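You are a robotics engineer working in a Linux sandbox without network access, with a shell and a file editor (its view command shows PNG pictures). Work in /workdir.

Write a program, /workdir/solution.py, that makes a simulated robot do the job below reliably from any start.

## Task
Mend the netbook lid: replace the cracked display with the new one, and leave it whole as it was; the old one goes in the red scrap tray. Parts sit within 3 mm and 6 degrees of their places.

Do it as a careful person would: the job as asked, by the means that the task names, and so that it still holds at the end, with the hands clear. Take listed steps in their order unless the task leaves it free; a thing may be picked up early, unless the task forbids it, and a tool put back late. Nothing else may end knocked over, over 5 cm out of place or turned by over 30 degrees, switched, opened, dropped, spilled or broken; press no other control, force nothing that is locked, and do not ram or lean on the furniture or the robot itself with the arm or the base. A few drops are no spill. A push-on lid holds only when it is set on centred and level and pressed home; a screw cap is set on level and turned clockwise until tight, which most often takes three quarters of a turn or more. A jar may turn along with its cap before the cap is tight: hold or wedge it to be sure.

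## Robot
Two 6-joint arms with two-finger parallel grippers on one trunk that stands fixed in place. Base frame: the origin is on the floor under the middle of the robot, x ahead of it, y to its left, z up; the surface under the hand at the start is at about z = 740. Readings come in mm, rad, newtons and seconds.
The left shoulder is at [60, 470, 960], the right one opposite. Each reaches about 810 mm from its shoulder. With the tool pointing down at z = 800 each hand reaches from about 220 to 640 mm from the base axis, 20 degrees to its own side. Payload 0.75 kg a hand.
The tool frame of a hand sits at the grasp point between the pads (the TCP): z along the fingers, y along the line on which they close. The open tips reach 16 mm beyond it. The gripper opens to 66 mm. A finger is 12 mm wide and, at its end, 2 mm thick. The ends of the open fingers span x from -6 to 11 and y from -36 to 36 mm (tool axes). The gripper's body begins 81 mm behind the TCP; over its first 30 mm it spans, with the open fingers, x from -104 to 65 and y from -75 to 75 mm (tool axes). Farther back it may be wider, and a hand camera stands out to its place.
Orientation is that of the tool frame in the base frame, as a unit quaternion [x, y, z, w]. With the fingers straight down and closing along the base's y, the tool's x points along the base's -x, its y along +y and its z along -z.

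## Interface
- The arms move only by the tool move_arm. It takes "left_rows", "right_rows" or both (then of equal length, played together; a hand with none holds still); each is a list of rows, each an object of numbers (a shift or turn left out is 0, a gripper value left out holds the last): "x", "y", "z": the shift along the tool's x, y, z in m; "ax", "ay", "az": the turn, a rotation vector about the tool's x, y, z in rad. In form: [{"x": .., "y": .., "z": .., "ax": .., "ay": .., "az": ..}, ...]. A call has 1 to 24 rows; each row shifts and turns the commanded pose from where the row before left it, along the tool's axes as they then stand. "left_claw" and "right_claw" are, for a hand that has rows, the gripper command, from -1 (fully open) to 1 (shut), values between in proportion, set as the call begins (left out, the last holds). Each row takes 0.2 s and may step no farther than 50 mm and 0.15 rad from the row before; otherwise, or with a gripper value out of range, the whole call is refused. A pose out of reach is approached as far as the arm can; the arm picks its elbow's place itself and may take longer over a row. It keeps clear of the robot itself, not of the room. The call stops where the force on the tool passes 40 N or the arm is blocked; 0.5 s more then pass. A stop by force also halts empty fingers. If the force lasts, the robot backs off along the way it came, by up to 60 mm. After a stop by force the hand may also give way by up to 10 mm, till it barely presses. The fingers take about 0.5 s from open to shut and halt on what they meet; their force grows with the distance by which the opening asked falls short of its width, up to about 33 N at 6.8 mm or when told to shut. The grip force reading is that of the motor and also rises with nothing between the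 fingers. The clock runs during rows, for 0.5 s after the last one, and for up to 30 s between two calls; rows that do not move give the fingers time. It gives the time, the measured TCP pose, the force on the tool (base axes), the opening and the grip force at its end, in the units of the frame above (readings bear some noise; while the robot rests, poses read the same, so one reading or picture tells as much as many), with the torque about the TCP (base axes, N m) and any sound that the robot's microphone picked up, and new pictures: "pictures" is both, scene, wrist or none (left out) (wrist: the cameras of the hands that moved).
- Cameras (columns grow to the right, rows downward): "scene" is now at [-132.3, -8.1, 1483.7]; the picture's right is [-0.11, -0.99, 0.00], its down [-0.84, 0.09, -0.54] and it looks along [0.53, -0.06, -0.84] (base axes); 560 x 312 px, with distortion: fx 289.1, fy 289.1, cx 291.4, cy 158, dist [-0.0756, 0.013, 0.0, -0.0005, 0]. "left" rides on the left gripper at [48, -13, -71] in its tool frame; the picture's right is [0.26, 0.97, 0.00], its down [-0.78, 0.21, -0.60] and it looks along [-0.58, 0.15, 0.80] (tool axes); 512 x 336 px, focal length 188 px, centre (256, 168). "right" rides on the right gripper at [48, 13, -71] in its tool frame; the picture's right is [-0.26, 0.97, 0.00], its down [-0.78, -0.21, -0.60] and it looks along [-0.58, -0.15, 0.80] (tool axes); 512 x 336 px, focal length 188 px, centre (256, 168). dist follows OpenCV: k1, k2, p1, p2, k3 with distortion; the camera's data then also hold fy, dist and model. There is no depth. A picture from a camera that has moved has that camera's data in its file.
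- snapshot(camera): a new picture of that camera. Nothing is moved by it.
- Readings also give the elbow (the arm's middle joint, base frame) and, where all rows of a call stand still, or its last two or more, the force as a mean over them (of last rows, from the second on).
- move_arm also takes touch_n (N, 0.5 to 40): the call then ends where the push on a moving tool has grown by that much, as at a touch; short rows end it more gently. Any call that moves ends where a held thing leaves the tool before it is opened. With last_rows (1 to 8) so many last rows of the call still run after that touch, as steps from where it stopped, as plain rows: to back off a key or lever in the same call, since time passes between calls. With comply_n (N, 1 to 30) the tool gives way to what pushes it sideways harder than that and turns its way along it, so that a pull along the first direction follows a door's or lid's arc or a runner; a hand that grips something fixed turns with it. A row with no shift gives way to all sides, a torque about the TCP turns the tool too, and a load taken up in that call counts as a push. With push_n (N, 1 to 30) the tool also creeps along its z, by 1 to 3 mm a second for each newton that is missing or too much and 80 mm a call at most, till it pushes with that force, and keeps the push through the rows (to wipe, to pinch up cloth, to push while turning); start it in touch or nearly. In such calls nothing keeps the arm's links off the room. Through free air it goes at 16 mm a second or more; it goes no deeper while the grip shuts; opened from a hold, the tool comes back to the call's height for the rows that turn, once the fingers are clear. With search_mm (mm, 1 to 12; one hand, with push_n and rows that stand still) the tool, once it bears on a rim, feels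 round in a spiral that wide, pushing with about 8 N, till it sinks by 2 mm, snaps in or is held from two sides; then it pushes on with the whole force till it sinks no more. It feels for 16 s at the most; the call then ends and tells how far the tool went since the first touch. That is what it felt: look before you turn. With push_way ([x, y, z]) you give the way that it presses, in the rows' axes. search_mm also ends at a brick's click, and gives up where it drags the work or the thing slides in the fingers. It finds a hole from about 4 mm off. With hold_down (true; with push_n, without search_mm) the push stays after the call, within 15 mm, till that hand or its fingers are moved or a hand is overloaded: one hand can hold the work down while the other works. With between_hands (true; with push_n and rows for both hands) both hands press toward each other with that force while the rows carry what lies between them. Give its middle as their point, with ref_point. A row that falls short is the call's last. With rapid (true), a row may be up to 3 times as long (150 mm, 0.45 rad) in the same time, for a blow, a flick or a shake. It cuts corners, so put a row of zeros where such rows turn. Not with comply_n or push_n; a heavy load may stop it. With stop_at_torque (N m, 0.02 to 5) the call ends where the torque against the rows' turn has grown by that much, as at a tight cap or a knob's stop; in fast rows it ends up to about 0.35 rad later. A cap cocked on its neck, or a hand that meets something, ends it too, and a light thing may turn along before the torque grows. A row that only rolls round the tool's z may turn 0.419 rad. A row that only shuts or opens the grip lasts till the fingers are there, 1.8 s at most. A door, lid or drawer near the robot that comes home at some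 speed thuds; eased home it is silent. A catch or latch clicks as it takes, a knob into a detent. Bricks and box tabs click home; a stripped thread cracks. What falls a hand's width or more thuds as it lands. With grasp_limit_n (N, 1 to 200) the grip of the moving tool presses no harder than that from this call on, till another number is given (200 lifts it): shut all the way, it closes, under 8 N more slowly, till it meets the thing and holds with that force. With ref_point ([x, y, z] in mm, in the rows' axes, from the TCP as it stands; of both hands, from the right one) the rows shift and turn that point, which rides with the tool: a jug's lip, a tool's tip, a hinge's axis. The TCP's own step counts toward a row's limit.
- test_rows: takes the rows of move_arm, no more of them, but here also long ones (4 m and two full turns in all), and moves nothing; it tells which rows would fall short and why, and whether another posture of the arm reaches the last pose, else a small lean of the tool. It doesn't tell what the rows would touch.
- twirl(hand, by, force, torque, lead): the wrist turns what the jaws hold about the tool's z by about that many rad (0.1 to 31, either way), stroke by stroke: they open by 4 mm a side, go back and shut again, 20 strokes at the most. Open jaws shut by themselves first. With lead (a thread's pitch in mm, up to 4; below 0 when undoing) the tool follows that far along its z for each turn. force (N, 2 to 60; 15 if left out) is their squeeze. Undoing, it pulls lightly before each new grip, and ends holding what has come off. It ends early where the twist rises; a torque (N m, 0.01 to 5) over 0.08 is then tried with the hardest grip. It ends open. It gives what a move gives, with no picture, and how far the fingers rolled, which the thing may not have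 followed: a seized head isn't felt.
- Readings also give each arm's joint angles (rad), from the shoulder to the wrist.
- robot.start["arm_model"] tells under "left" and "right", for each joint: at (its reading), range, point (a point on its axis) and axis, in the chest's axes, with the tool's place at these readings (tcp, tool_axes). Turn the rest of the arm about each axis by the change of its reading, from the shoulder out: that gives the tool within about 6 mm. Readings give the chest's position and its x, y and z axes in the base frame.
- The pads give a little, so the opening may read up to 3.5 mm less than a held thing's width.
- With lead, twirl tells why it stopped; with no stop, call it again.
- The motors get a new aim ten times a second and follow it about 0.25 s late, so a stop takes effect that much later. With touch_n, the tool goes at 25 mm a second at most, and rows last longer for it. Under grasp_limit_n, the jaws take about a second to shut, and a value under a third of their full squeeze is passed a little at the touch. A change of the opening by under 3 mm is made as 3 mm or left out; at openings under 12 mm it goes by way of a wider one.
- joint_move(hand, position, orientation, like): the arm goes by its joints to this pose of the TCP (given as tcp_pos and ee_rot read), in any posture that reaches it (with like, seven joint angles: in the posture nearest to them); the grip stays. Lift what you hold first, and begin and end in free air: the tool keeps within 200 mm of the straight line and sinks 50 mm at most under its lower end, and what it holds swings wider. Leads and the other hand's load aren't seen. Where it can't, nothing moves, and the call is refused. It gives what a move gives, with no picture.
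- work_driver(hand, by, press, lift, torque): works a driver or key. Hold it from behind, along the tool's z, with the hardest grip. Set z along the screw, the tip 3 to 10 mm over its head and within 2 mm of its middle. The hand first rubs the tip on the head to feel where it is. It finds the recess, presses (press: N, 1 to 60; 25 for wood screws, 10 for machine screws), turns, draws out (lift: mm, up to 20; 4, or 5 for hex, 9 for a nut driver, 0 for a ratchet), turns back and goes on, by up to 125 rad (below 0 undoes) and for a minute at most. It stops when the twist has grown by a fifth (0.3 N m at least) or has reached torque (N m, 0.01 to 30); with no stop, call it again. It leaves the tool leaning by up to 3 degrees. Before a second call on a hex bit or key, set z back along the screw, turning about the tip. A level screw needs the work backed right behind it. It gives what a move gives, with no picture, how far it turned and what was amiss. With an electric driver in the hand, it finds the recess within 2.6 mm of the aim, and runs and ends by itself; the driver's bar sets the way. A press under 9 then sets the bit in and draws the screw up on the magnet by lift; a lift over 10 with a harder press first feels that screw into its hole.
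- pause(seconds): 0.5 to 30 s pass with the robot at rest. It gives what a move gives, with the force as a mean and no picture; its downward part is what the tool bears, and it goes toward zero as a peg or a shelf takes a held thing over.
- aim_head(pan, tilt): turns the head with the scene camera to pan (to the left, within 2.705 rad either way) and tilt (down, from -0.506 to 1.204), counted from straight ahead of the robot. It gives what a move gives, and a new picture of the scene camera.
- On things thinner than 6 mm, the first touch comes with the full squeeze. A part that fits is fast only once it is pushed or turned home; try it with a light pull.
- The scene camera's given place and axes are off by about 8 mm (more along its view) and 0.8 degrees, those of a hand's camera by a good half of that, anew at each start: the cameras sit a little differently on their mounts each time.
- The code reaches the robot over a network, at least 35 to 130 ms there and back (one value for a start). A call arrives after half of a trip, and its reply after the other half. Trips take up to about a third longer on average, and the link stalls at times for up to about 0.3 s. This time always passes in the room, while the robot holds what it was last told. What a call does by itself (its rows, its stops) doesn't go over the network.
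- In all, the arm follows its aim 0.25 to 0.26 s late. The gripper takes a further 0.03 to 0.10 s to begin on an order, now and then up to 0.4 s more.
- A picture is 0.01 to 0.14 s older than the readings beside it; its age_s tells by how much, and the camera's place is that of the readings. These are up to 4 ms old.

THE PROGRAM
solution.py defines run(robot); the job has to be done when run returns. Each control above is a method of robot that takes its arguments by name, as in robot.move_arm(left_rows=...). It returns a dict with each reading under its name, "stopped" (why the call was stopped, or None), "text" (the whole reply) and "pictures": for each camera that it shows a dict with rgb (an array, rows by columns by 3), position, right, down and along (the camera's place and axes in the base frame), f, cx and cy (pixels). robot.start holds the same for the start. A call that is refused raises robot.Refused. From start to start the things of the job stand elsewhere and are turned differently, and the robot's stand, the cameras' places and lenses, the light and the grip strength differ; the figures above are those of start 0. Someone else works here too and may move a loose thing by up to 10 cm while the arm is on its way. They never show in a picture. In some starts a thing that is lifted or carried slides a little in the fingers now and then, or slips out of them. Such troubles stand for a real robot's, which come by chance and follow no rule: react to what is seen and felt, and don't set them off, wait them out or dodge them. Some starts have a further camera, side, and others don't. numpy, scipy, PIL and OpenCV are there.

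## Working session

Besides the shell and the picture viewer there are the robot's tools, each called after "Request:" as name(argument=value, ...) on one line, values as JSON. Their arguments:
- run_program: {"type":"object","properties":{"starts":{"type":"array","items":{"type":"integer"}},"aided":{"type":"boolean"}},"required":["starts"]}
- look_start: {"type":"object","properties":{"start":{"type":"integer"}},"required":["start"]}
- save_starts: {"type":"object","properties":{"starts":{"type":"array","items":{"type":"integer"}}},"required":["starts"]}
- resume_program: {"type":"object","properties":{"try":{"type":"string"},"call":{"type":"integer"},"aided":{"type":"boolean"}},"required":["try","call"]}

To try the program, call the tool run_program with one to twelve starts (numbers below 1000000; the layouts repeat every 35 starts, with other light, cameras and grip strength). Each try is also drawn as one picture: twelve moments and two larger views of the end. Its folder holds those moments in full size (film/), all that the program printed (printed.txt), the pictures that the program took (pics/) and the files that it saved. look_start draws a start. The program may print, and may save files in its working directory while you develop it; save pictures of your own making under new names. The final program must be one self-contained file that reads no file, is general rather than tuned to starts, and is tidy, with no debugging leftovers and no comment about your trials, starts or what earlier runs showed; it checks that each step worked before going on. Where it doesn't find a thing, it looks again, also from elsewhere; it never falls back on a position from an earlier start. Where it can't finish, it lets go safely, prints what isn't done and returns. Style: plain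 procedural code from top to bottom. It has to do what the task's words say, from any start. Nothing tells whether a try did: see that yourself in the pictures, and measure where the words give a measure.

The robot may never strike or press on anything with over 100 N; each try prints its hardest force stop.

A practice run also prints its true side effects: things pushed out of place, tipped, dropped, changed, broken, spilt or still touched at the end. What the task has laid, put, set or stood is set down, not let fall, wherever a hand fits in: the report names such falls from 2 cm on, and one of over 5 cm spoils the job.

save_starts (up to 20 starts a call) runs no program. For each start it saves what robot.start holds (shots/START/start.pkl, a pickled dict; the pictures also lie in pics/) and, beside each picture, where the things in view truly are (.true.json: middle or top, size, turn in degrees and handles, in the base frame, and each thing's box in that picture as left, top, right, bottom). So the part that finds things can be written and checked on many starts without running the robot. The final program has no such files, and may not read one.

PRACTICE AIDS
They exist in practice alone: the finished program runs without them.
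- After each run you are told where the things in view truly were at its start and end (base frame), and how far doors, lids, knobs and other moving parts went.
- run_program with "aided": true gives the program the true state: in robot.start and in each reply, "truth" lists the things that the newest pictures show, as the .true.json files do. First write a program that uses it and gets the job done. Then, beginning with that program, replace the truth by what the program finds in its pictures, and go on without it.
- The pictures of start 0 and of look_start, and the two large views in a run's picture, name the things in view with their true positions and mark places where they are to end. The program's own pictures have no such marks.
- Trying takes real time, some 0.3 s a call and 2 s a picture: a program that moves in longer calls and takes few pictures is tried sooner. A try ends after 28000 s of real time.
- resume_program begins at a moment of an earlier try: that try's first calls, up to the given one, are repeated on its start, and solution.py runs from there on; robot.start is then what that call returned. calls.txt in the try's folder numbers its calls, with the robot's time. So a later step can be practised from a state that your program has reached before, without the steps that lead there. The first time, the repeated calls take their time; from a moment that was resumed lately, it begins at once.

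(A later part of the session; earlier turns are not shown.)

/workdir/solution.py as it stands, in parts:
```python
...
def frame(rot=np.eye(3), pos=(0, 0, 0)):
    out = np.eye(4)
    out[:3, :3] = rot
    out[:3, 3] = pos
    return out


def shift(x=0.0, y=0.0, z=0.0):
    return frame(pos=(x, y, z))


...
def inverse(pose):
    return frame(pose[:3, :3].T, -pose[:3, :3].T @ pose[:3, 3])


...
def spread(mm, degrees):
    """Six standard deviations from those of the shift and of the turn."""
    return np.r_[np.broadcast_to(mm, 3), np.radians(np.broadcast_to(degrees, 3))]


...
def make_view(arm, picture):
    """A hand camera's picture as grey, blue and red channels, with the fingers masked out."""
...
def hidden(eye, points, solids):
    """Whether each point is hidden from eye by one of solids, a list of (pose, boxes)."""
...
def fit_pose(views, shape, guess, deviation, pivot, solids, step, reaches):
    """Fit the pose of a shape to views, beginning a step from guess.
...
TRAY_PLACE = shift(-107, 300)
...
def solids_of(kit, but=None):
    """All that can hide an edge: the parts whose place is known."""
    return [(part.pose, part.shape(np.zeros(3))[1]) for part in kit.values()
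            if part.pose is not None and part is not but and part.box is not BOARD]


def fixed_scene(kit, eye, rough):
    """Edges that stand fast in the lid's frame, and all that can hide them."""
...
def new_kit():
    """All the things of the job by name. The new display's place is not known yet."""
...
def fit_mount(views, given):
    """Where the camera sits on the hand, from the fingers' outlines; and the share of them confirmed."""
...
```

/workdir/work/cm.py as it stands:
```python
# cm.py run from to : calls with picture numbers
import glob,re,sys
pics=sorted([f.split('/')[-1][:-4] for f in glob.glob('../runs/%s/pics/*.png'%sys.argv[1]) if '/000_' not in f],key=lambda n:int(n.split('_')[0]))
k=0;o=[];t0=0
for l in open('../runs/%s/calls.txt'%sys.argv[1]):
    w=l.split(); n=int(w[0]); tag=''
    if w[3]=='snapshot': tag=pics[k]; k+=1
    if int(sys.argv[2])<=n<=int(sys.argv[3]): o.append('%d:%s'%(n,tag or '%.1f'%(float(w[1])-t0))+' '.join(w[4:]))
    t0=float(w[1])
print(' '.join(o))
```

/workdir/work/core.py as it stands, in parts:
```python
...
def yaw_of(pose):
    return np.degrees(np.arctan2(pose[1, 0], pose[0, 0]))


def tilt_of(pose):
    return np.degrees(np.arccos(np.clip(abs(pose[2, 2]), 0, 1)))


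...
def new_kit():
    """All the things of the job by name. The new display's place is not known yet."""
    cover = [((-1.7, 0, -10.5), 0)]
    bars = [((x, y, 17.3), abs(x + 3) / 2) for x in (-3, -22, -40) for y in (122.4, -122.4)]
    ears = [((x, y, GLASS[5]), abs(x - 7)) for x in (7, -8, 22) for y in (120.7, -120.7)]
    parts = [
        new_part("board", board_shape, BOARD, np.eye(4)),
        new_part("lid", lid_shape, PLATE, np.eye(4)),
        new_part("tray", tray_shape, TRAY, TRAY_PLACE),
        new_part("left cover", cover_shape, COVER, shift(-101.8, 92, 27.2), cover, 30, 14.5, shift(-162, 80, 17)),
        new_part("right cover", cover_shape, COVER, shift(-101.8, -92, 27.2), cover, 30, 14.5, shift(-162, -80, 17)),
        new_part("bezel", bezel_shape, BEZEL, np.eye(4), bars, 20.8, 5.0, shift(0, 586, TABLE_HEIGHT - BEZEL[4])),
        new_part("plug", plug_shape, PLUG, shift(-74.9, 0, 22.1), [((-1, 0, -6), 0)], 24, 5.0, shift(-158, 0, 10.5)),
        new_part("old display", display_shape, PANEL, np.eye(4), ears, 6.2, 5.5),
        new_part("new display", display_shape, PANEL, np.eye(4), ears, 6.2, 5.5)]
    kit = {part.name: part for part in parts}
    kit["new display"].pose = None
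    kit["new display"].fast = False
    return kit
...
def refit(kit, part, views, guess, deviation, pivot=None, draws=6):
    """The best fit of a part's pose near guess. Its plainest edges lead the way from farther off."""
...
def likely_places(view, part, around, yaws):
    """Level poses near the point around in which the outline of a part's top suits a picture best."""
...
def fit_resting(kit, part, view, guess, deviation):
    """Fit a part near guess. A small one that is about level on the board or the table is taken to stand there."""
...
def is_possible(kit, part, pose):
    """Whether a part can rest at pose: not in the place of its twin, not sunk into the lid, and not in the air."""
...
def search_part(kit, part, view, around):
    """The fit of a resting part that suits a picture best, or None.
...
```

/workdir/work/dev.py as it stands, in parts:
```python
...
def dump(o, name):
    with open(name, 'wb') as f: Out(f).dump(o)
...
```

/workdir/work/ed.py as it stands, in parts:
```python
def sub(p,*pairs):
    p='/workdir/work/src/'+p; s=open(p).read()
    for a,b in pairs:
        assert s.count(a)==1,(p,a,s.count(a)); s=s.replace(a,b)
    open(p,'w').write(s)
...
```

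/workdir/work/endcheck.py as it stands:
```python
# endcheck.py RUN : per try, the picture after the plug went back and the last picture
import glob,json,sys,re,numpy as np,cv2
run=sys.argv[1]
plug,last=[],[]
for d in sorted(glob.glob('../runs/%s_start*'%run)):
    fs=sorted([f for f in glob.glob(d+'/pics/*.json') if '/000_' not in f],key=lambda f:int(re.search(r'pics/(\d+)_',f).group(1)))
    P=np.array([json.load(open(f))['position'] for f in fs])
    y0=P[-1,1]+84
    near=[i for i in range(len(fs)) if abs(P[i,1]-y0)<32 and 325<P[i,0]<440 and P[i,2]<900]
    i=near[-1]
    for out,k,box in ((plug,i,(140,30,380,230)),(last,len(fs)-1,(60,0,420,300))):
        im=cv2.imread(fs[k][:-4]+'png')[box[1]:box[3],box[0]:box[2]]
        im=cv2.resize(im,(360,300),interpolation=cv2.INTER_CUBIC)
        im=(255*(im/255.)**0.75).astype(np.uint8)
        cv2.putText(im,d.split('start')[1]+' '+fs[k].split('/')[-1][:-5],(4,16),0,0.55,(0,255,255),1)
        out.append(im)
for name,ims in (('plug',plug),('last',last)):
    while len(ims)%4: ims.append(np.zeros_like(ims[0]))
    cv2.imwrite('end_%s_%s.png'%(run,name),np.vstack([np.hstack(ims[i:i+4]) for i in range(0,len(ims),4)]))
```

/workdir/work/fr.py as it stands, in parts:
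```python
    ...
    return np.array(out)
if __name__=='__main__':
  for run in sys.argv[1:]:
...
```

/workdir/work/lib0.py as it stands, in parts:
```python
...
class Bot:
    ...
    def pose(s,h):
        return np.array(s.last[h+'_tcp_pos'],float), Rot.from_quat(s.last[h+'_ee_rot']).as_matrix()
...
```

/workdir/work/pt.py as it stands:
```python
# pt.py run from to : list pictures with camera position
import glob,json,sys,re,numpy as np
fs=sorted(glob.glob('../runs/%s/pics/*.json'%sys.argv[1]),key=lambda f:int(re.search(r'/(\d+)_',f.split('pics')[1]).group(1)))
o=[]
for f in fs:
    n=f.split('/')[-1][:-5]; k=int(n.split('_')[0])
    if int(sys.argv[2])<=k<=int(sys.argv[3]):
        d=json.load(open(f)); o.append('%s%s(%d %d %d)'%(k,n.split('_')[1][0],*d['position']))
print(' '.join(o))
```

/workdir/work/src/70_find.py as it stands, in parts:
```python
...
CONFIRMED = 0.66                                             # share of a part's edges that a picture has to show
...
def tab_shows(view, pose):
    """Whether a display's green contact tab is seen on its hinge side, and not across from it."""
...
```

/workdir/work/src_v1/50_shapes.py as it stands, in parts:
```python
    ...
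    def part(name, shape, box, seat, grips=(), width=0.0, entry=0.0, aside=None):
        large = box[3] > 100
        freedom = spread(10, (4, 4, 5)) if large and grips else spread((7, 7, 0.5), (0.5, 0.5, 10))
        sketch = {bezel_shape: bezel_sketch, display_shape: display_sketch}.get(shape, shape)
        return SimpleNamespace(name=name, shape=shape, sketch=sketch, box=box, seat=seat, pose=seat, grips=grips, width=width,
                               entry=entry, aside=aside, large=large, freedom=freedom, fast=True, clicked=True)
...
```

```bash
cd /workdir/work; python3 endcheck.py 042; python3 pt.py 042_start142 380 800; echo; python3 cm.py 042_start142 500 646
```

```text
381l(451 518 876) 383l(452 420 875) 385l(453 321 872) 387l(453 225 874) 391l(452 218 873) 392r(442 -102 920) 399l(452 225 853) 400r(443 -102 920) 404l(455 221 875) 405r(443 -102 920) 408l(456 224 857) 409r(443 -102 920) 412l(454 221 875) 413r(443 -102 919) 420l(456 225 859) 421r(443 -102 919) 426l(456 227 875) 427r(443 -102 919) 432l(456 233 856) 433r(443 -101 918) 437l(458 232 877) 438r(443 -101 918) 447l(460 235 858) 448r(443 -102 918) 463l(387 116 1108) 465l(396 186 1146) 468l(412 94 1061) 470l(457 213 916) 473l(463 207 874) 479l(462 203 893) 481l(447 213 872) 484l(447 208 869) 485r(440 -103 915) 491l(447 207 850) 492r(440 -102 915) 496l(447 209 878) 497r(440 -102 915) 501l(469 268 884) 508r(458 -75 874) 528l(277 170 929) 531l(287 167 894) 535l(288 168 855) 541l(287 168 871) 543l(345 180 869) 545l(345 179 868) 560l(344 184 871) 563l(276 9 920) 566l(360 75 901) 569l(360 76 861) 584l(386 120 1105) 587l(354 72 916) 590l(360 78 899) 593l(358 77 860) 611l(390 116 1107) 613l(349 81 920) 616l(356 79 897) 618l(357 80 856) 634l(388 116 1104) 636l(355 79 919) 639l(354 81 898) 641l(355 82 858) 650l(353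 83 879) 669l(388 117 1109) 671l(277 6 923) 674l(288 7 896) 679l(289 8 855) 685l(289 5 872) 687l(349 -4 868) 690l(346 -2 866) 699l(347 -4 880)

500:1.0 501:18.0 502:2.2 503:2.2 504:1.0 505:1.6 506:2.0 507:560_left 508:1.8 509:2.6 510:563_left 511:7.9 512:1.2 513:566_left 514:2.1 515:1.2 516:569_left 517:1.4 518:1.2 519:1.2 520:1.6 521:1.6 522:1.0 523:1.6 524:1.0 525:1.7 526:2.2 527:1.0 528:2.2 529:1.4 530:2.6 531:584_left 532:4.3 533:587_left 534:1.6 535:1.2 536:590_left 537:2.2 538:1.2 539:593_left 540:1.5 541:1.2 542:1.3 543:1.2 544:1.2 545:1.6 546:1.6 547:0.9 548:1.0 549:1.4 550:1.4 551:1.0 552:1.6 553:2.2 554:1.0 555:1.4 556:2.4 557:611_left 558:4.5 559:613_left 560:1.4 561:1.2 562:616_left 563:2.0 564:618_left 565:1.5 566:1.2 567:1.3 568:1.6 569:1.6 570:1.0 571:1.8 572:1.0 573:1.8 574:2.3 575:0.9 576:2.2 577:1.7 578:2.6 579:634_left 580:4.1 581:636_left 582:1.4 583:1.2 584:639_left 585:1.9 586:641_left 587:1.5 588:1.2 589:1.2 590:1.7 591:1.6 592:1.0 593:0.9 594:2.4 595:650_left 596:2.1 597:1.2 598:4.7 599:1.2 600:1.8 601:1.5 602:1.2 603:1.2 604:1.1 605:1.4 606:1.4 607:1.0 608:1.7 609:2.2 610:1.0 611:1.8 612:2.6 613:669_left 614:4.3 615:671_left 616:1.6 617:1.2 618:674_left 619:1.9 620:1.2 621:1.2 622:1.2 623:679_left 624:1.4 625:1.3 626:1.6 627:1.6 628:2.6 629:685_left 630:2.3 631:687_left 632:1.5 633:1.2 634:690_left 635:1.3 636:3.0 637:2.7 638:2.2 639:1.0 640:1.5 641:2.3 642:699_left 643:1.1 644:1.6 645:4.2 646:1.2
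```

View /workdir/work/end_042_last.png

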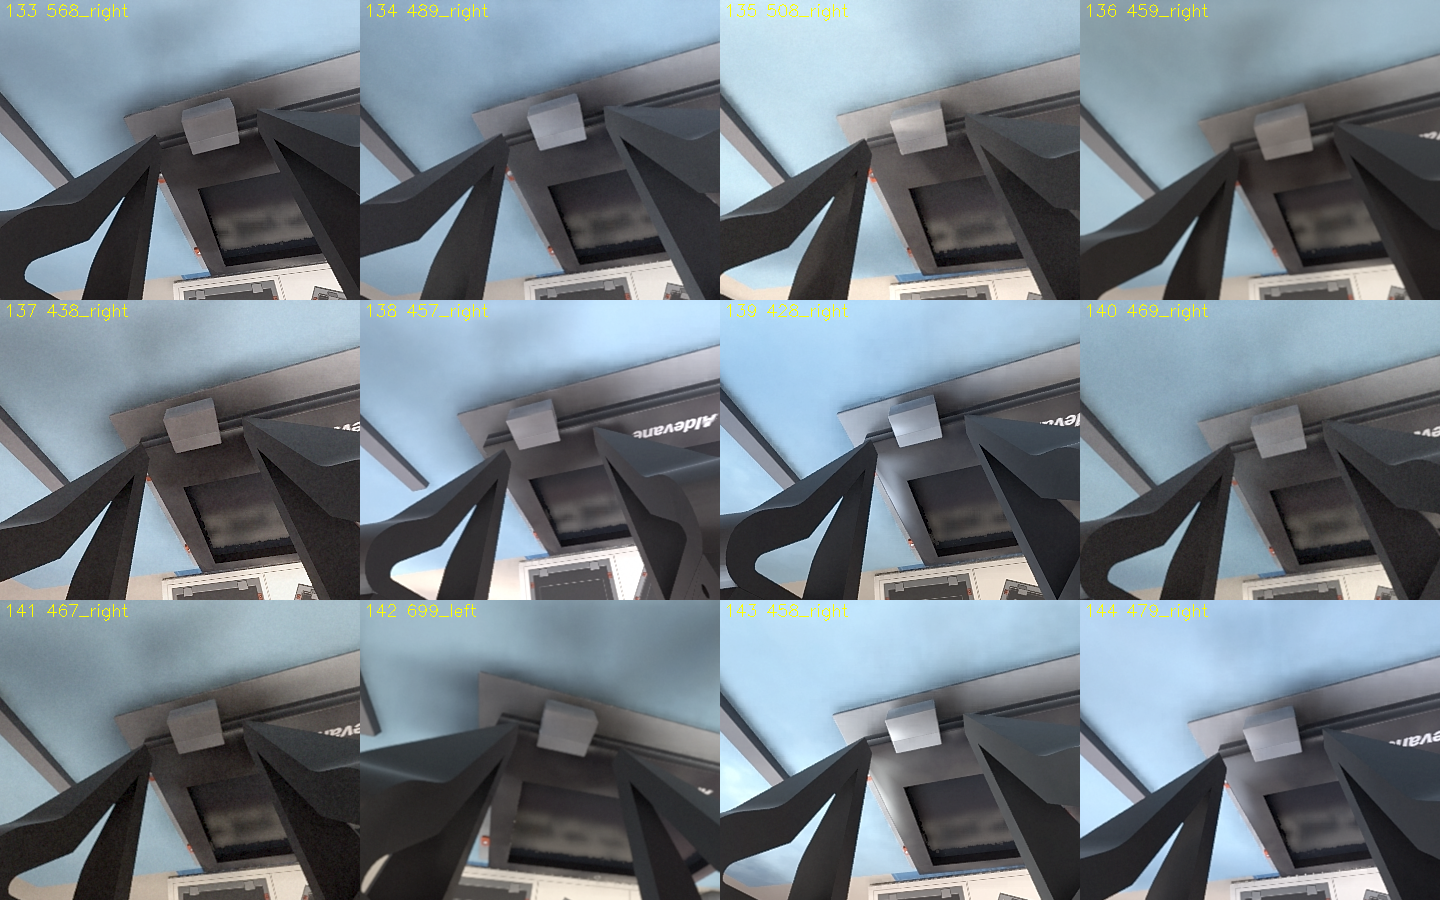

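View /workdir/runs/042_start135/film.png

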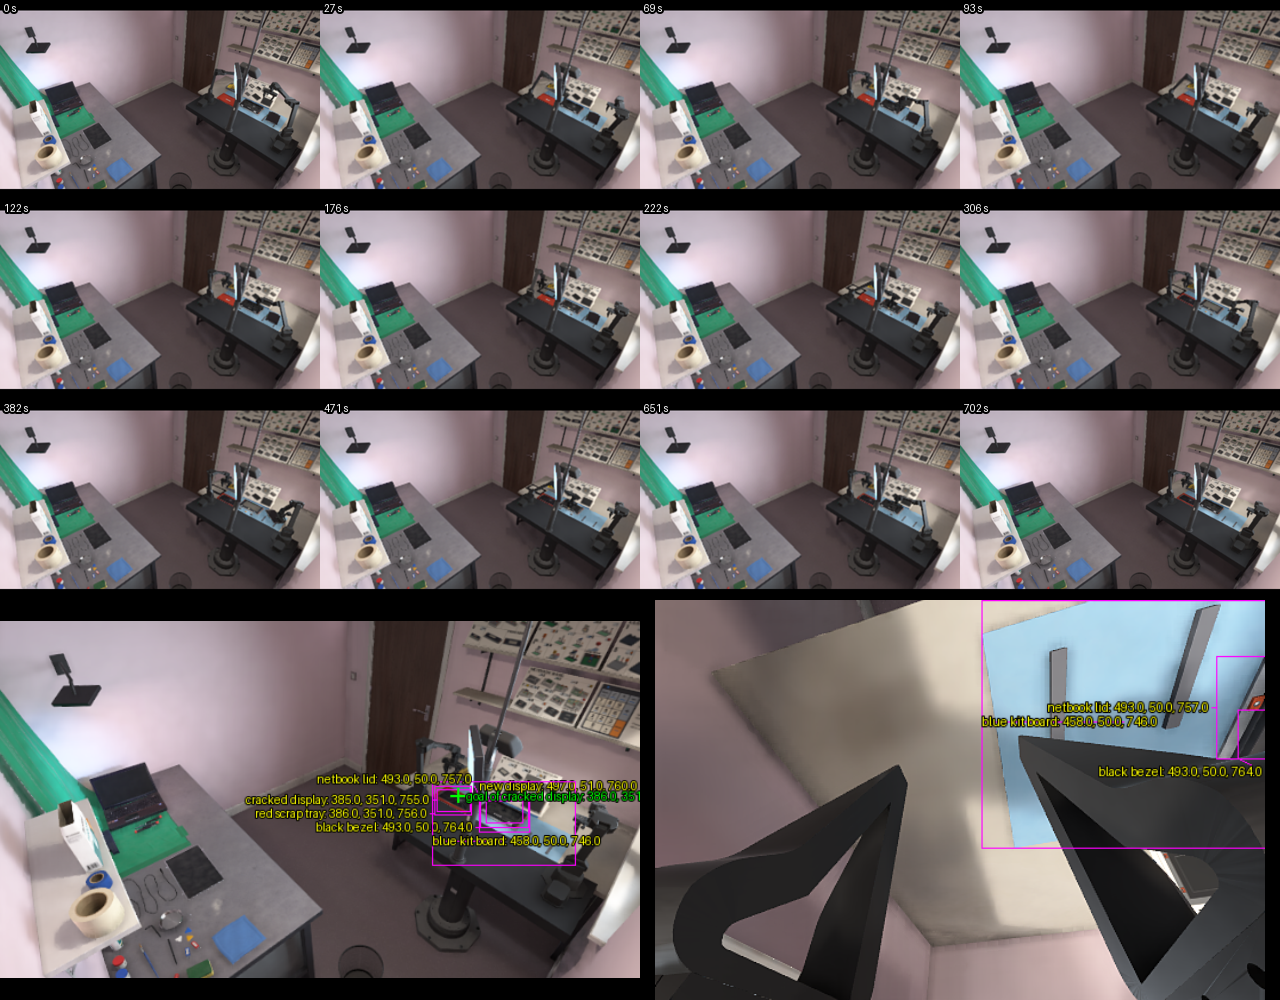

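```bash
cd /workdir/work; python3 - <<'EOF'
import cv2,numpy as np
ims=[]
for n in ('528','560','563','566','569','587','593','613','641','650','671','674'):
    im=cv2.imread('../runs/042_start142/pics/%s_left.png'%n)
    im=(255*(im/255.)**0.8).astype(np.uint8)
    cv2.putText(im,n,(4,16),0,0.6,(0,255,255),1); ims.append(im)
cv2.imwrite('m142.png',np.vstack([np.hstack(ims[i:i+3]) for i in range(0,12,3)]))
EOF
python3 pt.py 042_start142 55 112
```

```text
55l(348 178 900) 59l(348 180 866) 66l(348 179 871) 69l(286 167 870) 80l(285 168 871) 83l(345 -3 902) 89l(348 -2 869) 98l(349 -3 874) 100l(285 8 871) 111l(286 7 873)
```

View /workdir/work/m142.png

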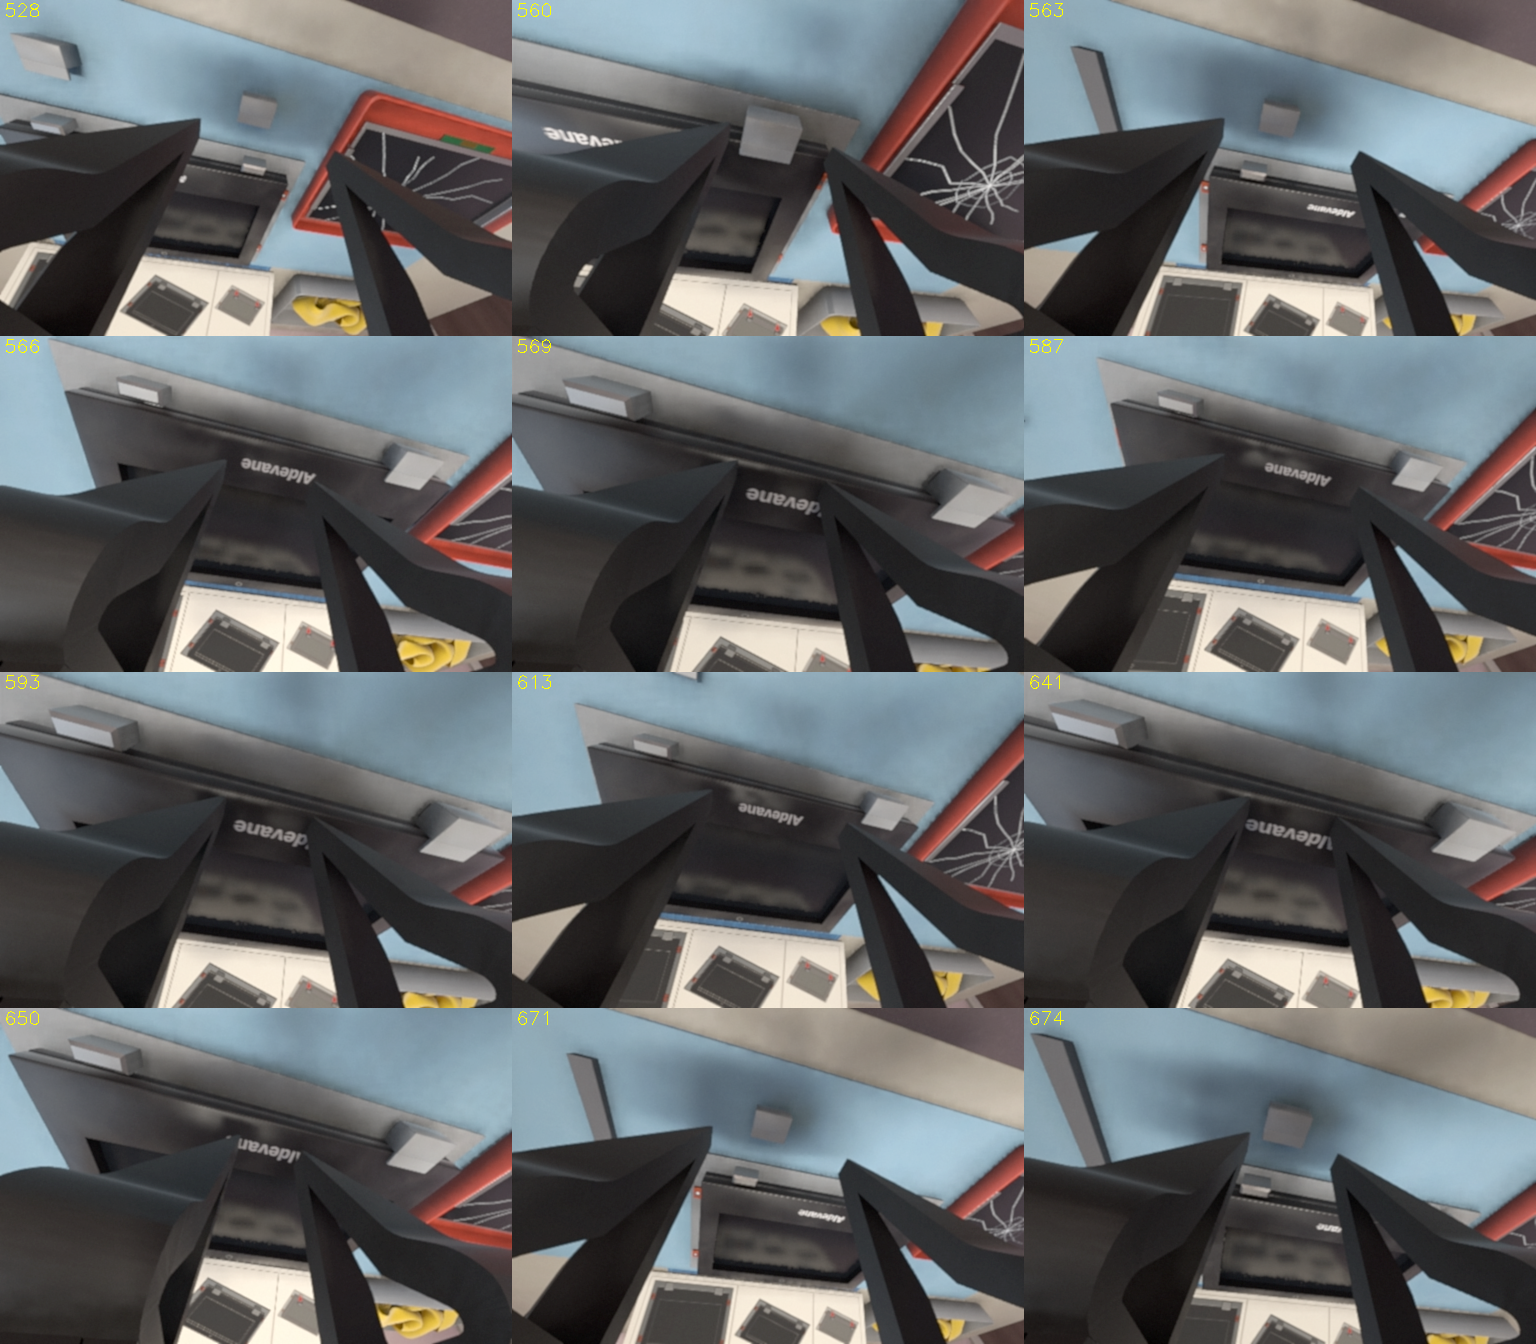

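```bash
cd /workdir/work; cp -r src src_v4; cp ../solution.py solution_v4.py; cat ed.py | head -30; cat > off.py <<'EOF'
# offline views from a final-build run: camera pose in the lid's frame from the picture itself
import sys,json,importlib.util,numpy as np,cv2
from types import SimpleNamespace as NS
def load(path):
    sp=importlib.util.spec_from_file_location('s',path); S=importlib.util.module_from_spec(sp); sp.loader.exec_module(S); return S
def view_of(S,f,kit,lid,gap=66,corr=None):
    d=json.load(open(f+'.json')); d['rgb']=cv2.imread(f+'.png')[:,:,::-1]
    s=1 if f.endswith('left') else -1
    ax=np.array([[0.26*s,0.97,0],[-0.78,0.21*s,-0.60],[-0.58,0.15*s,0.80]]).T
    mount=S.frame(S.Rotation.from_matrix(ax).as_matrix(),(48,-13*s,-71))
    arm=NS(gap=gap,mount=mount)
    old=S.tool_pose; S.tool_pose=lambda a:np.eye(4)
    v=S.make_view(arm,d)
    arm.mount,sh=S.fit_mount([v],mount)
    v=S.make_view(arm,d); S.tool_pose=old
    cam=S.shift(-lid[0],-lid[1],-745)@S.frame(S.Rotation.from_matrix(np.array([d['right'],d['down'],d['along']]).T).as_matrix(),d['position'])
    v.camera=cam
    def shape(eye,rough=False):
        e,_=S.fixed_scene(kit,eye,rough); return e,[(0,0,0,0,0,0)]
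    best=None; rng=np.random.default_rng(0); dev=S.spread(12,4)
    for k in range(40):
        st=rng.normal(size=6)*dev*0.6*(k>0)
        r=S.fit_pose([v],lambda e:shape(e,True),np.eye(4),dev,cam,[],st,(24,14,8,5))
        r=S.fit_pose([v],shape,np.eye(4),dev,cam,[],r.step,(4,))
        v2=NS(**vars(v)); v2.camera=S.inverse(r.pose)@cam
        r2=S.fit_pose([v2],shape,np.eye(4),S.spread(3,1),v2.camera,S.solids_of(kit),np.zeros(6),(4,2.5,2,2))
        if best is None or r2.count>best[0]: best=(r2.count,r2.share,S.inverse(r2.pose)@v2.camera)
    v.camera=best[2]; v.info=(sh,best[0],best[1])
    return v
EOF
cat > o142.py <<'EOF'
from off import *
import pickle
S=load('solution_v4.py')
kit=S.new_kit()
kit['new display'].pose=np.eye(4); kit['new display'].fast=True
o=kit['old display']; o.fast=False; o.pose=S.TRAY_PLACE@S.IN_TRAY
p=kit['right cover']; p.fast=False; p.pose=p.aside.copy()
V={}
for n,g in (('563',66),('587',66),('613',66),('671',66),('566',43),('569',43),('674',43)):
    v=view_of(S,'../runs/042_start142/pics/%s_left'%n,kit,(493,100),g); V[n]=v
    print(n,v.info,v.camera[:3,3].round(1))
pickle.dump(V,open('v142.pkl','wb'))
EOF
python3 o142.py
```

```text
def sub(p,*pairs):
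    p='/workdir/work/src/'+p; s=open(p).read()
    for a,b in pairs:
        assert s.count(a)==1,(p,a,s.count(a)); s=s.replace(a,b)
    open(p,'w').write(s)
def between(p,a,b,new):
    p='/workdir/work/src/'+p; s=open(p).read(); i=s.index(a); j=s.index(b,i+1); open(p,'w').write(s[:i]+new+s[j:])
563 (np.float64(0.8904109589041096), np.int64(266), np.float64(0.8260869565217391)) [-214.8  -97.8  165.4]
587 (np.float64(0.4626865671641791), np.int64(276), np.float64(0.7058823529411765)) [-130.8  -30.9  163. ]
613 (np.float64(0.3780487804878049), np.int64(331), np.float64(0.8152709359605911)) [-143.2  -24.2  165.4]
671 (np.float64(0.8767123287671232), np.int64(258), np.float64(0.86)) [-212.6 -100.4  168.3]
566 (np.float64(0.5961538461538461), np.int64(198), np.float64(0.6711864406779661)) [-127.3  -30.1  147.5]
569 (np.float64(0.3181818181818182), np.int64(259), np.float64(0.7254901960784313)) [-130.7  -22.5  105.8]
674 (np.float64(0.918918918918919), np.int64(224), np.float64(0.7368421052631579)) [-212.1  -96.5  135.8]
```

```bash
cd /workdir/work; cat > o142b.py <<'EOF'
from off import *
import pickle
S=load(sys.argv[1])
V=pickle.load(open('v142.pkl','rb'))
def mk():
    kit=S.new_kit()
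    kit['new display'].pose=np.eye(4); kit['new display'].fast=True
    o=kit['old display']; o.fast=False; o.pose=S.TRAY_PLACE@S.IN_TRAY
    p=kit['right cover']; p.fast=False; p.pose=p.aside.copy()
    return kit,p
def show(f): return 'None' if f is None else 'pos %s yaw %.0f tilt %.0f share %.2f n %d merit %.2f'%(f.pose[:3,3].round(1),S.yaw_of(f.pose),S.tilt_of(f.pose),f.share,f.count,f.merit)
for n in ('563','671','587','613'):
    kit,p=mk(); v=V[n]
    if n in('587','613'): p.pose=S.shift(-80,-10,24)
    print(n,'known',show(S.fit_resting(kit,p,v,p.pose,p.freedom/3)))
    around=p.pose[:3,3]; places=[]
    for fl in p.floors: places+=S.likely_places(v,p,np.r_[around[:2],fl-p.box[4]],np.arange(-90,90,8))
    for q in places:
        f=S.refit(kit,p,[v],q,p.freedom,draws=2); g=S.fit_resting(kit,p,v,f.pose,p.freedom/2)
        if g.merit>0.55: print('   ',show(g),S.is_possible(kit,p,f.pose))
    print('  ->',show(S.search_part(kit,p,v,around)))
EOF
python3 o142b.py solution_v4.py
```

```text
563 known pos [-161.4  -81.4   17. ] yaw 0 tilt 0 share 0.87 n 27 merit 0.87
    pos [-161.4  -81.5   17. ] yaw 0 tilt 0 share 0.84 n 26 merit 0.84 True
    pos [-104.7  -88.9   17. ] yaw -91 tilt 0 share 0.57 n 8 merit 0.57 False
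    pos [-104.9  -97.6   17. ] yaw 89 tilt 0 share 0.57 n 8 merit 0.57 False
    pos [-163.2  -81.7   21.9] yaw 1 tilt 3 share 0.78 n 25 merit 0.78 False
    pos [-110.1  -88.7   25.9] yaw -90 tilt 1 share 0.70 n 14 merit 0.70 True
    pos [-110.1  -97.2   25.7] yaw 87 tilt 1 share 0.70 n 14 merit 0.70 True
    pos [-85.6 -13.4  24.5] yaw -1 tilt 1 share 0.94 n 16 merit 0.94 True
    pos [-170.6  -81.8   36.6] yaw 0 tilt 0 share 0.65 n 24 merit 0.65 False
    pos [-96.9 -18.5  36.6] yaw 0 tilt 3 share 0.61 n 14 merit 0.61 True
    pos [-117.2  -99.4   35.7] yaw 90 tilt 2 share 0.57 n 12 merit 0.57 True
  -> pos [-161.4  -81.5   17. ] yaw 0 tilt 0 share 0.87 n 27 merit 0.87
671 known pos [-160.9  -80.8   17. ] yaw 0 tilt 0 share 0.97 n 29 merit 0.97
    pos [-160.9  -80.9   17. ] yaw 0 tilt 0 share 0.97 n 29 merit 0.97 True
    pos [-104.1  -88.3   16.7] yaw -91 tilt 0 share 0.57 n 8 merit 0.57 False
    pos [-104.2  -97.    16.7] yaw 89 tilt 0 share 0.57 n 8 merit 0.57 False
    pos [-162.5  -81.1   21.9] yaw 0 tilt 3 share 0.78 n 25 merit 0.78 False
    pos [-111.4  -88.    24. ] yaw -91 tilt 1 share 0.70 n 14 merit 0.70 True
    pos [-111.6  -96.7   24. ] yaw 88 tilt 1 share 0.67 n 16 merit 0.67 True
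    pos [-166.6  -81.5   37.5] yaw 0 tilt 3 share 0.69 n 25 merit 0.69 False
    pos [-124.4  -88.9   37.5] yaw 0 tilt 1 share 0.56 n 15 merit 0.56 False
    pos [-128.   -69.3   36.7] yaw 7 tilt 0 share 0.61 n 17 merit 0.61 False
  -> pos [-160.9  -80.9   17. ] yaw 0 tilt 0 share 0.97 n 29 merit 0.97
587 known pos [-80. -10.  24.] yaw 0 tilt 0 share 0.00 n 0 merit 0.00
    pos [-87.8  -2.8  16.7] yaw -0 tilt 0 share 0.58 n 7 merit 0.58 False
    pos [-86.  -11.1  23.9] yaw 0 tilt 2 share 0.91 n 20 merit 0.91 True
    pos [-86.2   0.6  24.8] yaw -0 tilt 2 share 0.77 n 23 merit 0.77 True
    pos [-86.   -5.4  23.9] yaw -0 tilt 2 share 0.95 n 19 merit 0.95 True
    pos [-87.4 -25.8  24.8] yaw -7 tilt 0 share 0.67 n 22 merit 0.67 True
    pos [-87.6 -11.1  37. ] yaw 1 tilt 3 share 0.66 n 23 merit 0.66 True
    pos [-89.4  -0.9  37. ] yaw -0 tilt 3 share 0.58 n 21 merit 0.58 True
    pos [-88.9   7.2  35.2] yaw 0 tilt 3 share 0.59 n 19 merit 0.59 True
    pos [-92.2 -26.4  35.9] yaw -7 tilt 1 share 0.66 n 23 merit 0.66 True
  -> pos [-86.   -5.4  23.9] yaw -0 tilt 2 share 0.95 n 19 merit 0.95
613 known pos [-80. -10.  24.] yaw 0 tilt 0 share 0.00 n 0 merit 0.00
    pos [-107.4 -125.    16.7] yaw 0 tilt 0 share 0.68 n 25 merit 0.68 False
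    pos [-100.6   93.9   25.2] yaw 0 tilt 0 share 0.92 n 11 merit 0.92 False
    pos [-110.2 -118.3   24.9] yaw 1 tilt 1 share 0.67 n 33 merit 0.67 True
    pos [-85.1 -11.7  24.5] yaw 1 tilt 2 share 0.72 n 13 merit 0.72 True
    pos [-100.6   93.    25.6] yaw 5 tilt 0 share 0.86 n 12 merit 0.86 False
    pos [-103.6   85.1   35.4] yaw -1 tilt 1 share 0.79 n 26 merit 0.79 True
    pos [-111.1 -110.2   35.7] yaw 0 tilt 1 share 0.64 n 35 merit 0.64 True
    pos [-89.7 -12.1  37.6] yaw 0 tilt 1 share 0.61 n 20 merit 0.61 True
    pos [-103.6   84.1   35.6] yaw 2 tilt 1 share 0.70 n 23 merit 0.70 True
  -> pos [-103.6   85.1   35.4] yaw -1 tilt 1 share 0.79 n 26 merit 0.79
```

```bash
cd /workdir/work; grep -n "def is_possible" -A42 src/70_find.py; nproc; cat > mkset.py <<'EOF'
import os; os.environ['OMP_NUM_THREADS']='1'; os.environ['OPENBLAS_NUM_THREADS']='1'
from off import *
import glob,re,pickle
from multiprocessing import Pool
S=load('solution_v4.py')
def kit_for(S,name):
    kit=S.new_kit()
    kit['new display'].pose=np.eye(4); kit['new display'].fast=True
    o=kit['old display']; o.fast=False; o.pose=S.TRAY_PLACE@S.IN_TRAY
    order=['plug','bezel','left cover','right cover']
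    for n in order[order.index(name):]:
        kit[n].fast=False; kit[n].pose=kit[n].aside.copy()
    return kit
Y0={121:0,122:0,123:50,124:-50,125:0,126:0,127:-50,128:0,129:0,130:-50,131:0,132:0,133:0,134:-50,135:50,136:-100,137:0,138:0,139:50,140:0,141:0,142:100,143:0,144:50}
def job(a):
    f,name,y0=a
    return f,name,view_of(S,f,kit_for(S,name),(493,y0))
if __name__=='__main__':
    J=[]
    for d in sorted(glob.glob('../runs/04[12]_start*')):
        y0=Y0[int(d[-3:])]; seen=set()
        for f in sorted(glob.glob(d+'/pics/*.json'),key=lambda f:int(re.search(r'pics/(\d+)_',f).group(1))):
            k=int(re.search(r'pics/(\d+)_',f).group(1)); p=json.load(open(f))['position']
            if k>250 and 250<p[0]<305 and 908<p[2]<950 and abs(p[1]-y0)<120:
                name='plug' if abs(p[1]-y0)<40 else 'left cover' if p[1]>y0 else 'right cover'
                if name not in seen: seen.add(name); J.append((f[:-5],name,y0))
    print(len(J))
    R=Pool().map(job,J)
    print(sorted(round(float(r[2].info[2]),2) for r in R))
    pickle.dump(R,open('smallset.pkl','wb'))
EOF
time python3 mkset.py
```

```text
77:def is_possible(kit, part, pose):
78-    """Whether a part can rest at pose: not in the place of its twin, not sunk into the lid, and not in the air."""
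79-    for other in kit.values():
80-        if other is not part and other.shape is part.shape and other.pose is not None:
81-            if np.linalg.norm(other.pose[:3, 3] - pose[:3, 3]) < part.box[1]:
82-                return False
83-    sky = np.array([0, 0, 1e4])
84-    if part.large:
85-        rim = carry(pose, np.concatenate([np.linspace(a, b, 150) for a, b, _, _ in ring(part.box, ANY)]))
86-        return not hidden(sky, rim + (0, 0, 2), solids_of({"lid": kit["lid"]}, part)).any()
87-    base = carry(pose, [(0, 0, part.box[4]), *corners(part.box)])
88-    if base[0, 2] < 3.5:
89-        return not within(PLATE, *base[0, :2])
90-    return base[0, 2] < 5 or hidden(sky, base - (0, 0, 5), solids_of(kit, part)).any()
91-
92-
93-def search_part(kit, part, view, around):
94-    """The fit of a resting part that suits a picture best, or None.
95-
96-    A display that has not been seen before may lie either way round; its tab tells which.
97-    """
98-    known = part.pose is not None
99-    fits = [fit_resting(kit, part, view, part.pose, part.freedom / 3)] if known else []
100-    if not fits or fits[0].merit < 0.85:
101-        yaws = np.arange(-90, 90, 3 if part.large else 8) + (yaw_of(part.pose) if known else 0)
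102-        places = []
103-        for floor in part.floors:
104-            places += likely_places(view, part, np.r_[around[:2], floor - part.box[4]], yaws)
105-        if not known:
106-            places += [pose @ shift(PANEL[0] + PANEL[1]) @ turn("z", 180) for pose in places]
107-        fits += [refit(kit, part, [view], pose, part.freedom, draws=2) for pose in places]
108-    note('search', part.name, ' '.join('%.2f/%d' % (f.merit, f.count) for f in fits))  # dev
109-    fits = [fit for fit in fits if fit.count > (50 if part.large else 12) and is_possible(kit, part, fit.pose)]
110-    fits.sort(key=lambda fit: -fit.merit)
111-    fits = [fit for fit in fits if known or tab_shows(view, fit.pose)]
112-    fits = [fit_resting(kit, part, view, fit.pose, part.freedom / 2) for fit in fits[:3]]
113-    return max((fit for fit in fits if fit.merit > CONFIRMED), key=lambda fit: fit.merit, default=None)
114-
115-
116-def nearest(arms, point):
117-    return min(arms, key=lambda arm: np.linalg.norm(point[:2] + arm.state[6:8] - arm.pivots[1][:2]))
118-
119-
2
72
[0.4, 0.57, 0.59, 0.61, 0.62, 0.64, 0.7, 0.72, 0.73, 0.74, 0.75, 0.76, 0.76, 0.77, 0.77, 0.78, 0.78, 0.78, 0.79, 0.79, 0.8, 0.8, 0.8, 0.81, 0.82, 0.82, 0.83, 0.83, 0.83, 0.83, 0.84, 0.85, 0.87, 0.87, 0.88, 0.88, 0.88, 0.88, 0.88, 0.88, 0.88, 0.89, 0.89, 0.89, 0.89, 0.89, 0.89, 0.9, 0.91, 0.91, 0.92, 0.92, 0.92, 0.92, 0.92, 0.93, 0.94, 0.94, 0.95, 0.95, 0.95, 0.96, 0.96, 0.96, 0.96, 0.96, 0.96, 0.96, 0.96, 0.96, 0.97, 0.98]
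real	3m27.089s
user	6m40.719s
sys	0m1.985s
```

```bash
cd /workdir/work; python3 - <<'EOF'
from ed import *
sub('70_find.py',
('''not in the place of its twin, not sunk into the lid, and not in the air."""''',
 '''not in the place of its twin, not sunk into anything, and not in the air."""'''),
('''    return base[0, 2] < 5 or hidden(sky, base - (0, 0, 5), solids_of(kit, part)).any()
''','''    solids, off_seat = solids_of(kit, part), np.linalg.norm(base[0, :2] - part.seat[:2, 3]) > 5
    if off_seat and hidden(sky, (base + base[0]) / 2 + (0, 0, 4), solids).any():
        return False
    return base[0, 2] < 5 or hidden(sky, base - (0, 0, 5), solids).any()


def credible(kit, part, fits):
    """The fits that rest on enough edges and put the part where it can be, the best first."""
    fits = [fit for fit in fits if fit.count > (50 if part.large else 12) and is_possible(kit, part, fit.pose)]
    return sorted(fits, key=lambda fit: -fit.merit)
'''),
('''    fits = [fit_resting(kit, part, view, part.pose, part.freedom / 3)] if known else []
''','''    fits = credible(kit, part, [fit_resting(kit, part, view, part.pose, part.freedom / 3)]) if known else []
'''),
('''    fits = [fit for fit in fits if fit.count > (50 if part.large else 12) and is_possible(kit, part, fit.pose)]
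    fits.sort(key=lambda fit: -fit.merit)
    fits = [fit for fit in fits if known or tab_shows(view, fit.pose)]
    fits = [fit_resting(kit, part, view, fit.pose, part.freedom / 2) for fit in fits[:3]]
    return max((fit for fit in fits if fit.merit > CONFIRMED), key=lambda fit: fit.merit, default=None)
''','''    fits = [fit for fit in credible(kit, part, fits) if known or tab_shows(view, fit.pose)]
    fits = credible(kit, part, [fit_resting(kit, part, view, fit.pose, part.freedom / 2) for fit in fits[:3]])
    return fits[0] if fits and fits[0].merit > CONFIRMED else None
'''))
EOF
python3 final.py; cp ../solution.py solution_v5.py; python3 o142b.py solution_v5.py | grep -e '->'
cat > evset.py <<'EOF'
import os; os.environ['OMP_NUM_THREADS']='1'; os.environ['OPENBLAS_NUM_THREADS']='1'
from mkset import *
A,B=S,load(sys.argv[1])
def job(r):
    f,name,v=r; out=[]
    for M in (A,B):
        kit=kit_for(M,name); p=kit[name]; around=p.pose[:3,3].copy()
        t=M.search_part(kit,p,v,around)
        # the best rival: the same search with the true place ruled out
        true=t.pose if t is not None and t.pose[2,3]+p.box[4]<3.5 else p.pose
        old=M.is_possible
        M.is_possible=lambda k,q,pose:old(k,q,pose) and np.linalg.norm(pose[:2,3]-true[:2,3])>14
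        p.pose=M.shift(-20,0)@p.pose
        w=M.search_part(kit,p,v,around); M.is_possible=old
        out.append((t,w))
    return f,name,out
if __name__=='__main__':
    R=[r for r in pickle.load(open('smallset.pkl','rb')) if r[2].info[2]>0.69]
    d=lambda t:'-' if t is None else '%.2f/%d@%s'%(t.merit,t.count,t.pose[:3,3].round().astype(int))
    O=Pool().map(job,R)
    for f,name,((t,w),(t2,w2)) in O:
        if w2 is not None or t is None or t2 is None or abs(t.merit-t2.merit)>0.01 or t2.merit<0.8: print(f[8:20],name,'| old',d(t),d(w),'| new',d(t2),d(w2))
    for k,n in ((0,'old'),(1,'new')):
        print(n,len(O),'rivals',sorted(round(float(o[2][k][1].merit),2) for o in O if o[2][k][1] is not None))
EOF
time python3 evset.py solution_v5.py
```

```text
1579 lines
unused ['run']
undefined set()
unused local board_shape {'eye'}
unused local display_sketch {'eye'}
unused local display_shape {'eye'}
  -> pos [-161.4  -81.5   17. ] yaw 0 tilt 0 share 0.87 n 27 merit 0.87
  -> pos [-160.9  -80.9   17. ] yaw 0 tilt 0 share 0.97 n 29 merit 0.97
  -> None
  -> pos [-110.2 -118.3   24.9] yaw 1 tilt 1 share 0.67 n 33 merit 0.67
041_start121 right cover | old 1.00/28@[-160  -82   17] 0.67/16@[-119  -49   25] | new 1.00/28@[-160  -82   17] 0.67/16@[-119  -49   25]
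041_start123 left cover | old 0.96/27@[-162   65   17] 0.87/21@[-109   80   24] | new 0.96/27@[-162   65   17] 0.71/17@[-108   72   24]
041_start125 plug | old 0.87/27@[-158   -2   11] 0.75/15@[-77  -2  18] | new 0.87/27@[-158   -2   11] 0.75/15@[-77  -2  18]
041_start126 right cover | old 1.00/30@[-159  -77   17] 0.67/16@[-113  -36   17] | new 1.00/30@[-159  -77   17] 0.67/16@[-113  -36   17]
041_start127 right cover | old 0.89/25@[-160  -79   17] 0.80/16@[-112  -96   23] | new 0.89/25@[-160  -79   17] 0.71/17@[-121  -49   25]
041_start128 left cover | old 1.00/26@[-160   80   17] 0.75/15@[-110   97   25] | new 1.00/26@[-160   80   17] 0.72/18@[-189  189   17]
041_start130 plug | old 0.87/28@[-158    2   11] 0.68/13@[-85   0  18] | new 0.87/28@[-158    2   11] 0.68/13@[-85   0  18]
041_start131 plug | old 0.86/24@[-155  -21   10] 0.78/14@[-78 -17  18] | new 0.86/24@[-155  -21   10] 0.78/14@[-78 -17  18]
041_start131 right cover | old 1.00/26@[-163  -82   17] 0.67/16@[-119  -48   25] | new 1.00/26@[-163  -82   17] 0.67/16@[-119  -48   25]
041_start132 plug | old 0.85/29@[-157    3   10] 0.67/14@[-78   2  19] | new 0.85/29@[-157    3   10] 0.67/14@[-78   2  19]
042_start133 plug | old 0.97/33@[-156    3   10] 0.76/13@[-78   2  19] | new 0.97/33@[-156    3   10] 0.76/13@[-78   2  19]
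042_start133 right cover | old 0.71/15@[-112  -86   24] 0.71/15@[-112  -86   24] | new - -
042_start134 plug | old 0.86/25@[-155    3   11] 0.68/13@[-77   2  19] | new 0.86/25@[-155    3   11] 0.68/13@[-77   2  19]
042_start135 plug | old 0.84/26@[-158    1   10] 0.80/16@[-78   2  19] | new 0.84/26@[-158    1   10] 0.80/16@[-78   2  19]
042_start137 plug | old 1.00/29@[-158    1   11] 0.67/14@[-85  -1  19] | new 1.00/29@[-158    1   11] 0.67/14@[-85  -1  19]
042_start137 left cover | old 0.89/25@[-162   82   17] 0.83/20@[-189  183   17] | new 0.89/25@[-162   82   17] 0.83/20@[-189  183   17]
042_start137 right cover | old 0.90/26@[-162  -81   17] 0.75/15@[-110  -96   26] | new 0.90/26@[-162  -81   17] 0.69/18@[-120  -44   25]
042_start139 right cover | old 1.00/26@[-159  -82   17] 0.67/16@[-120  -46   25] | new 1.00/26@[-159  -82   17] 0.67/16@[-120  -46   25]
042_start140 plug | old 0.87/27@[-157    2   11] 0.68/15@[-85   0  18] | new 0.87/27@[-157    2   11] 0.68/15@[-85   0  18]
042_start142 plug | old 0.87/28@[-157   -1   11] 0.67/14@[-86   2  18] | new 0.87/28@[-157   -1   11] 0.67/14@[-86   2  18]
042_start142 left cover | old 0.80/24@[-162   81   17] 0.75/15@[-113   95   24] | new 0.80/24@[-162   81   17] -
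old 66 rivals [0.67, 0.67, 0.67, 0.67, 0.67, 0.67, 0.67, 0.68, 0.68, 0.68, 0.68, 0.68, 0.68, 0.68, 0.7, 0.7, 0.7, 0.7, 0.7, 0.71, 0.74, 0.74, 0.74, 0.74, 0.75, 0.75, 0.75, 0.75, 0.75, 0.76, 0.76, 0.78, 0.79, 0.8, 0.8, 0.83, 0.87]
new 66 rivals [0.67, 0.67, 0.67, 0.67, 0.67, 0.67, 0.67, 0.68, 0.68, 0.68, 0.69, 0.71, 0.71, 0.72, 0.75, 0.76, 0.78, 0.8, 0.83]
real	5m42.639s
user	9m43.996s
sys	0m48.022s
```

```bash
cd /workdir/work; python3 - <<'EOF'
import glob,re
rows=[]
for f in sorted(glob.glob('../runs/0[234]*/notes.txt')):
    for l in open(f):
        m=re.search(r'search (left cover|right cover|plug) (.*)',l)
        if m:
            fs=[(float(a),int(b)) for a,b in re.findall(r'(-?[\d.]+)/(\d+)',m.group(2))]
            if len(fs)==1: rows.append((fs[0][1],fs[0][0],f[8:20],m.group(1)))
rows.sort(); print(len(rows),rows[:14]); print([r[0] for r in rows][::12])
EOF
grep -h "found" ../runs/0[34]*/notes.txt | grep -i "cover\|plug" | head -5; grep -n "note(" src/70_find.py
```

```text
178 [(12, 1.0, '030_start82/', 'plug'), (18, 0.86, '030_start78/', 'plug'), (18, 0.9, '028_start59/', 'left cover'), (19, 0.95, '033_start84/', 'left cover'), (21, 1.0, '033_start82/', 'plug'), (22, 0.88, '028_start58/', 'plug'), (23, 0.85, '028_start60/', 'left cover'), (23, 0.85, '040_start116', 'left cover'), (23, 0.88, '021_start12/', 'right cover'), (23, 0.88, '021_start8/n', 'left cover'), (23, 0.88, '025_start2/n', 'right cover'), (23, 0.88, '032_start82/', 'left cover'), (23, 0.88, '033_start82/', 'left cover'), (24, 0.86, '020_start1/n', 'plug')]
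[12, 23, 25, 25, 26, 26, 26, 27, 27, 28, 28, 28, 28, 29, 30]
#75 found right cover [ 11.93 -49.47  24.29] 0.92 yaw 8.7 tilt 2.5 
#50 found left cover [-101.85   92.18   27.38] 1.00 yaw 0.1 tilt 0.6 T(-97 92 19 yaw 0 tilt 0)
#143 found plug [-74.08   0.11  19.77] 0.92 yaw 2.2 tilt 0.3 T(-74 0 16 yaw 0 tilt 0)
#264 found plug [-187.79  -44.83   10.5 ] 0.87 yaw -7.4 tilt 0.0 T(-144 5 5 yaw -1 tilt 0)
#309 found plug [-189.39  -45.21   10.5 ] 0.86 yaw -0.9 tilt 0.0 T(-145 5 5 yaw 5 tilt 0)
63:    note('green', greens)  # dev
117:    note('search', part.name, ' '.join('%.2f/%d' % (f.merit, f.count) for f in fits))  # dev
169:    note('lid', ' '.join('%.2f' % r[1] for r in results))  # dev
183:        note('lid moved', dg(offset(moved, np.eye(4))))  # dev
207:            note('found', part.name, pose[:3, 3], '%.2f yaw %.1f tilt %.1f' % (best.merit, yaw_of(pose), tilt_of(pose)), truth_of(part))  # dev
```

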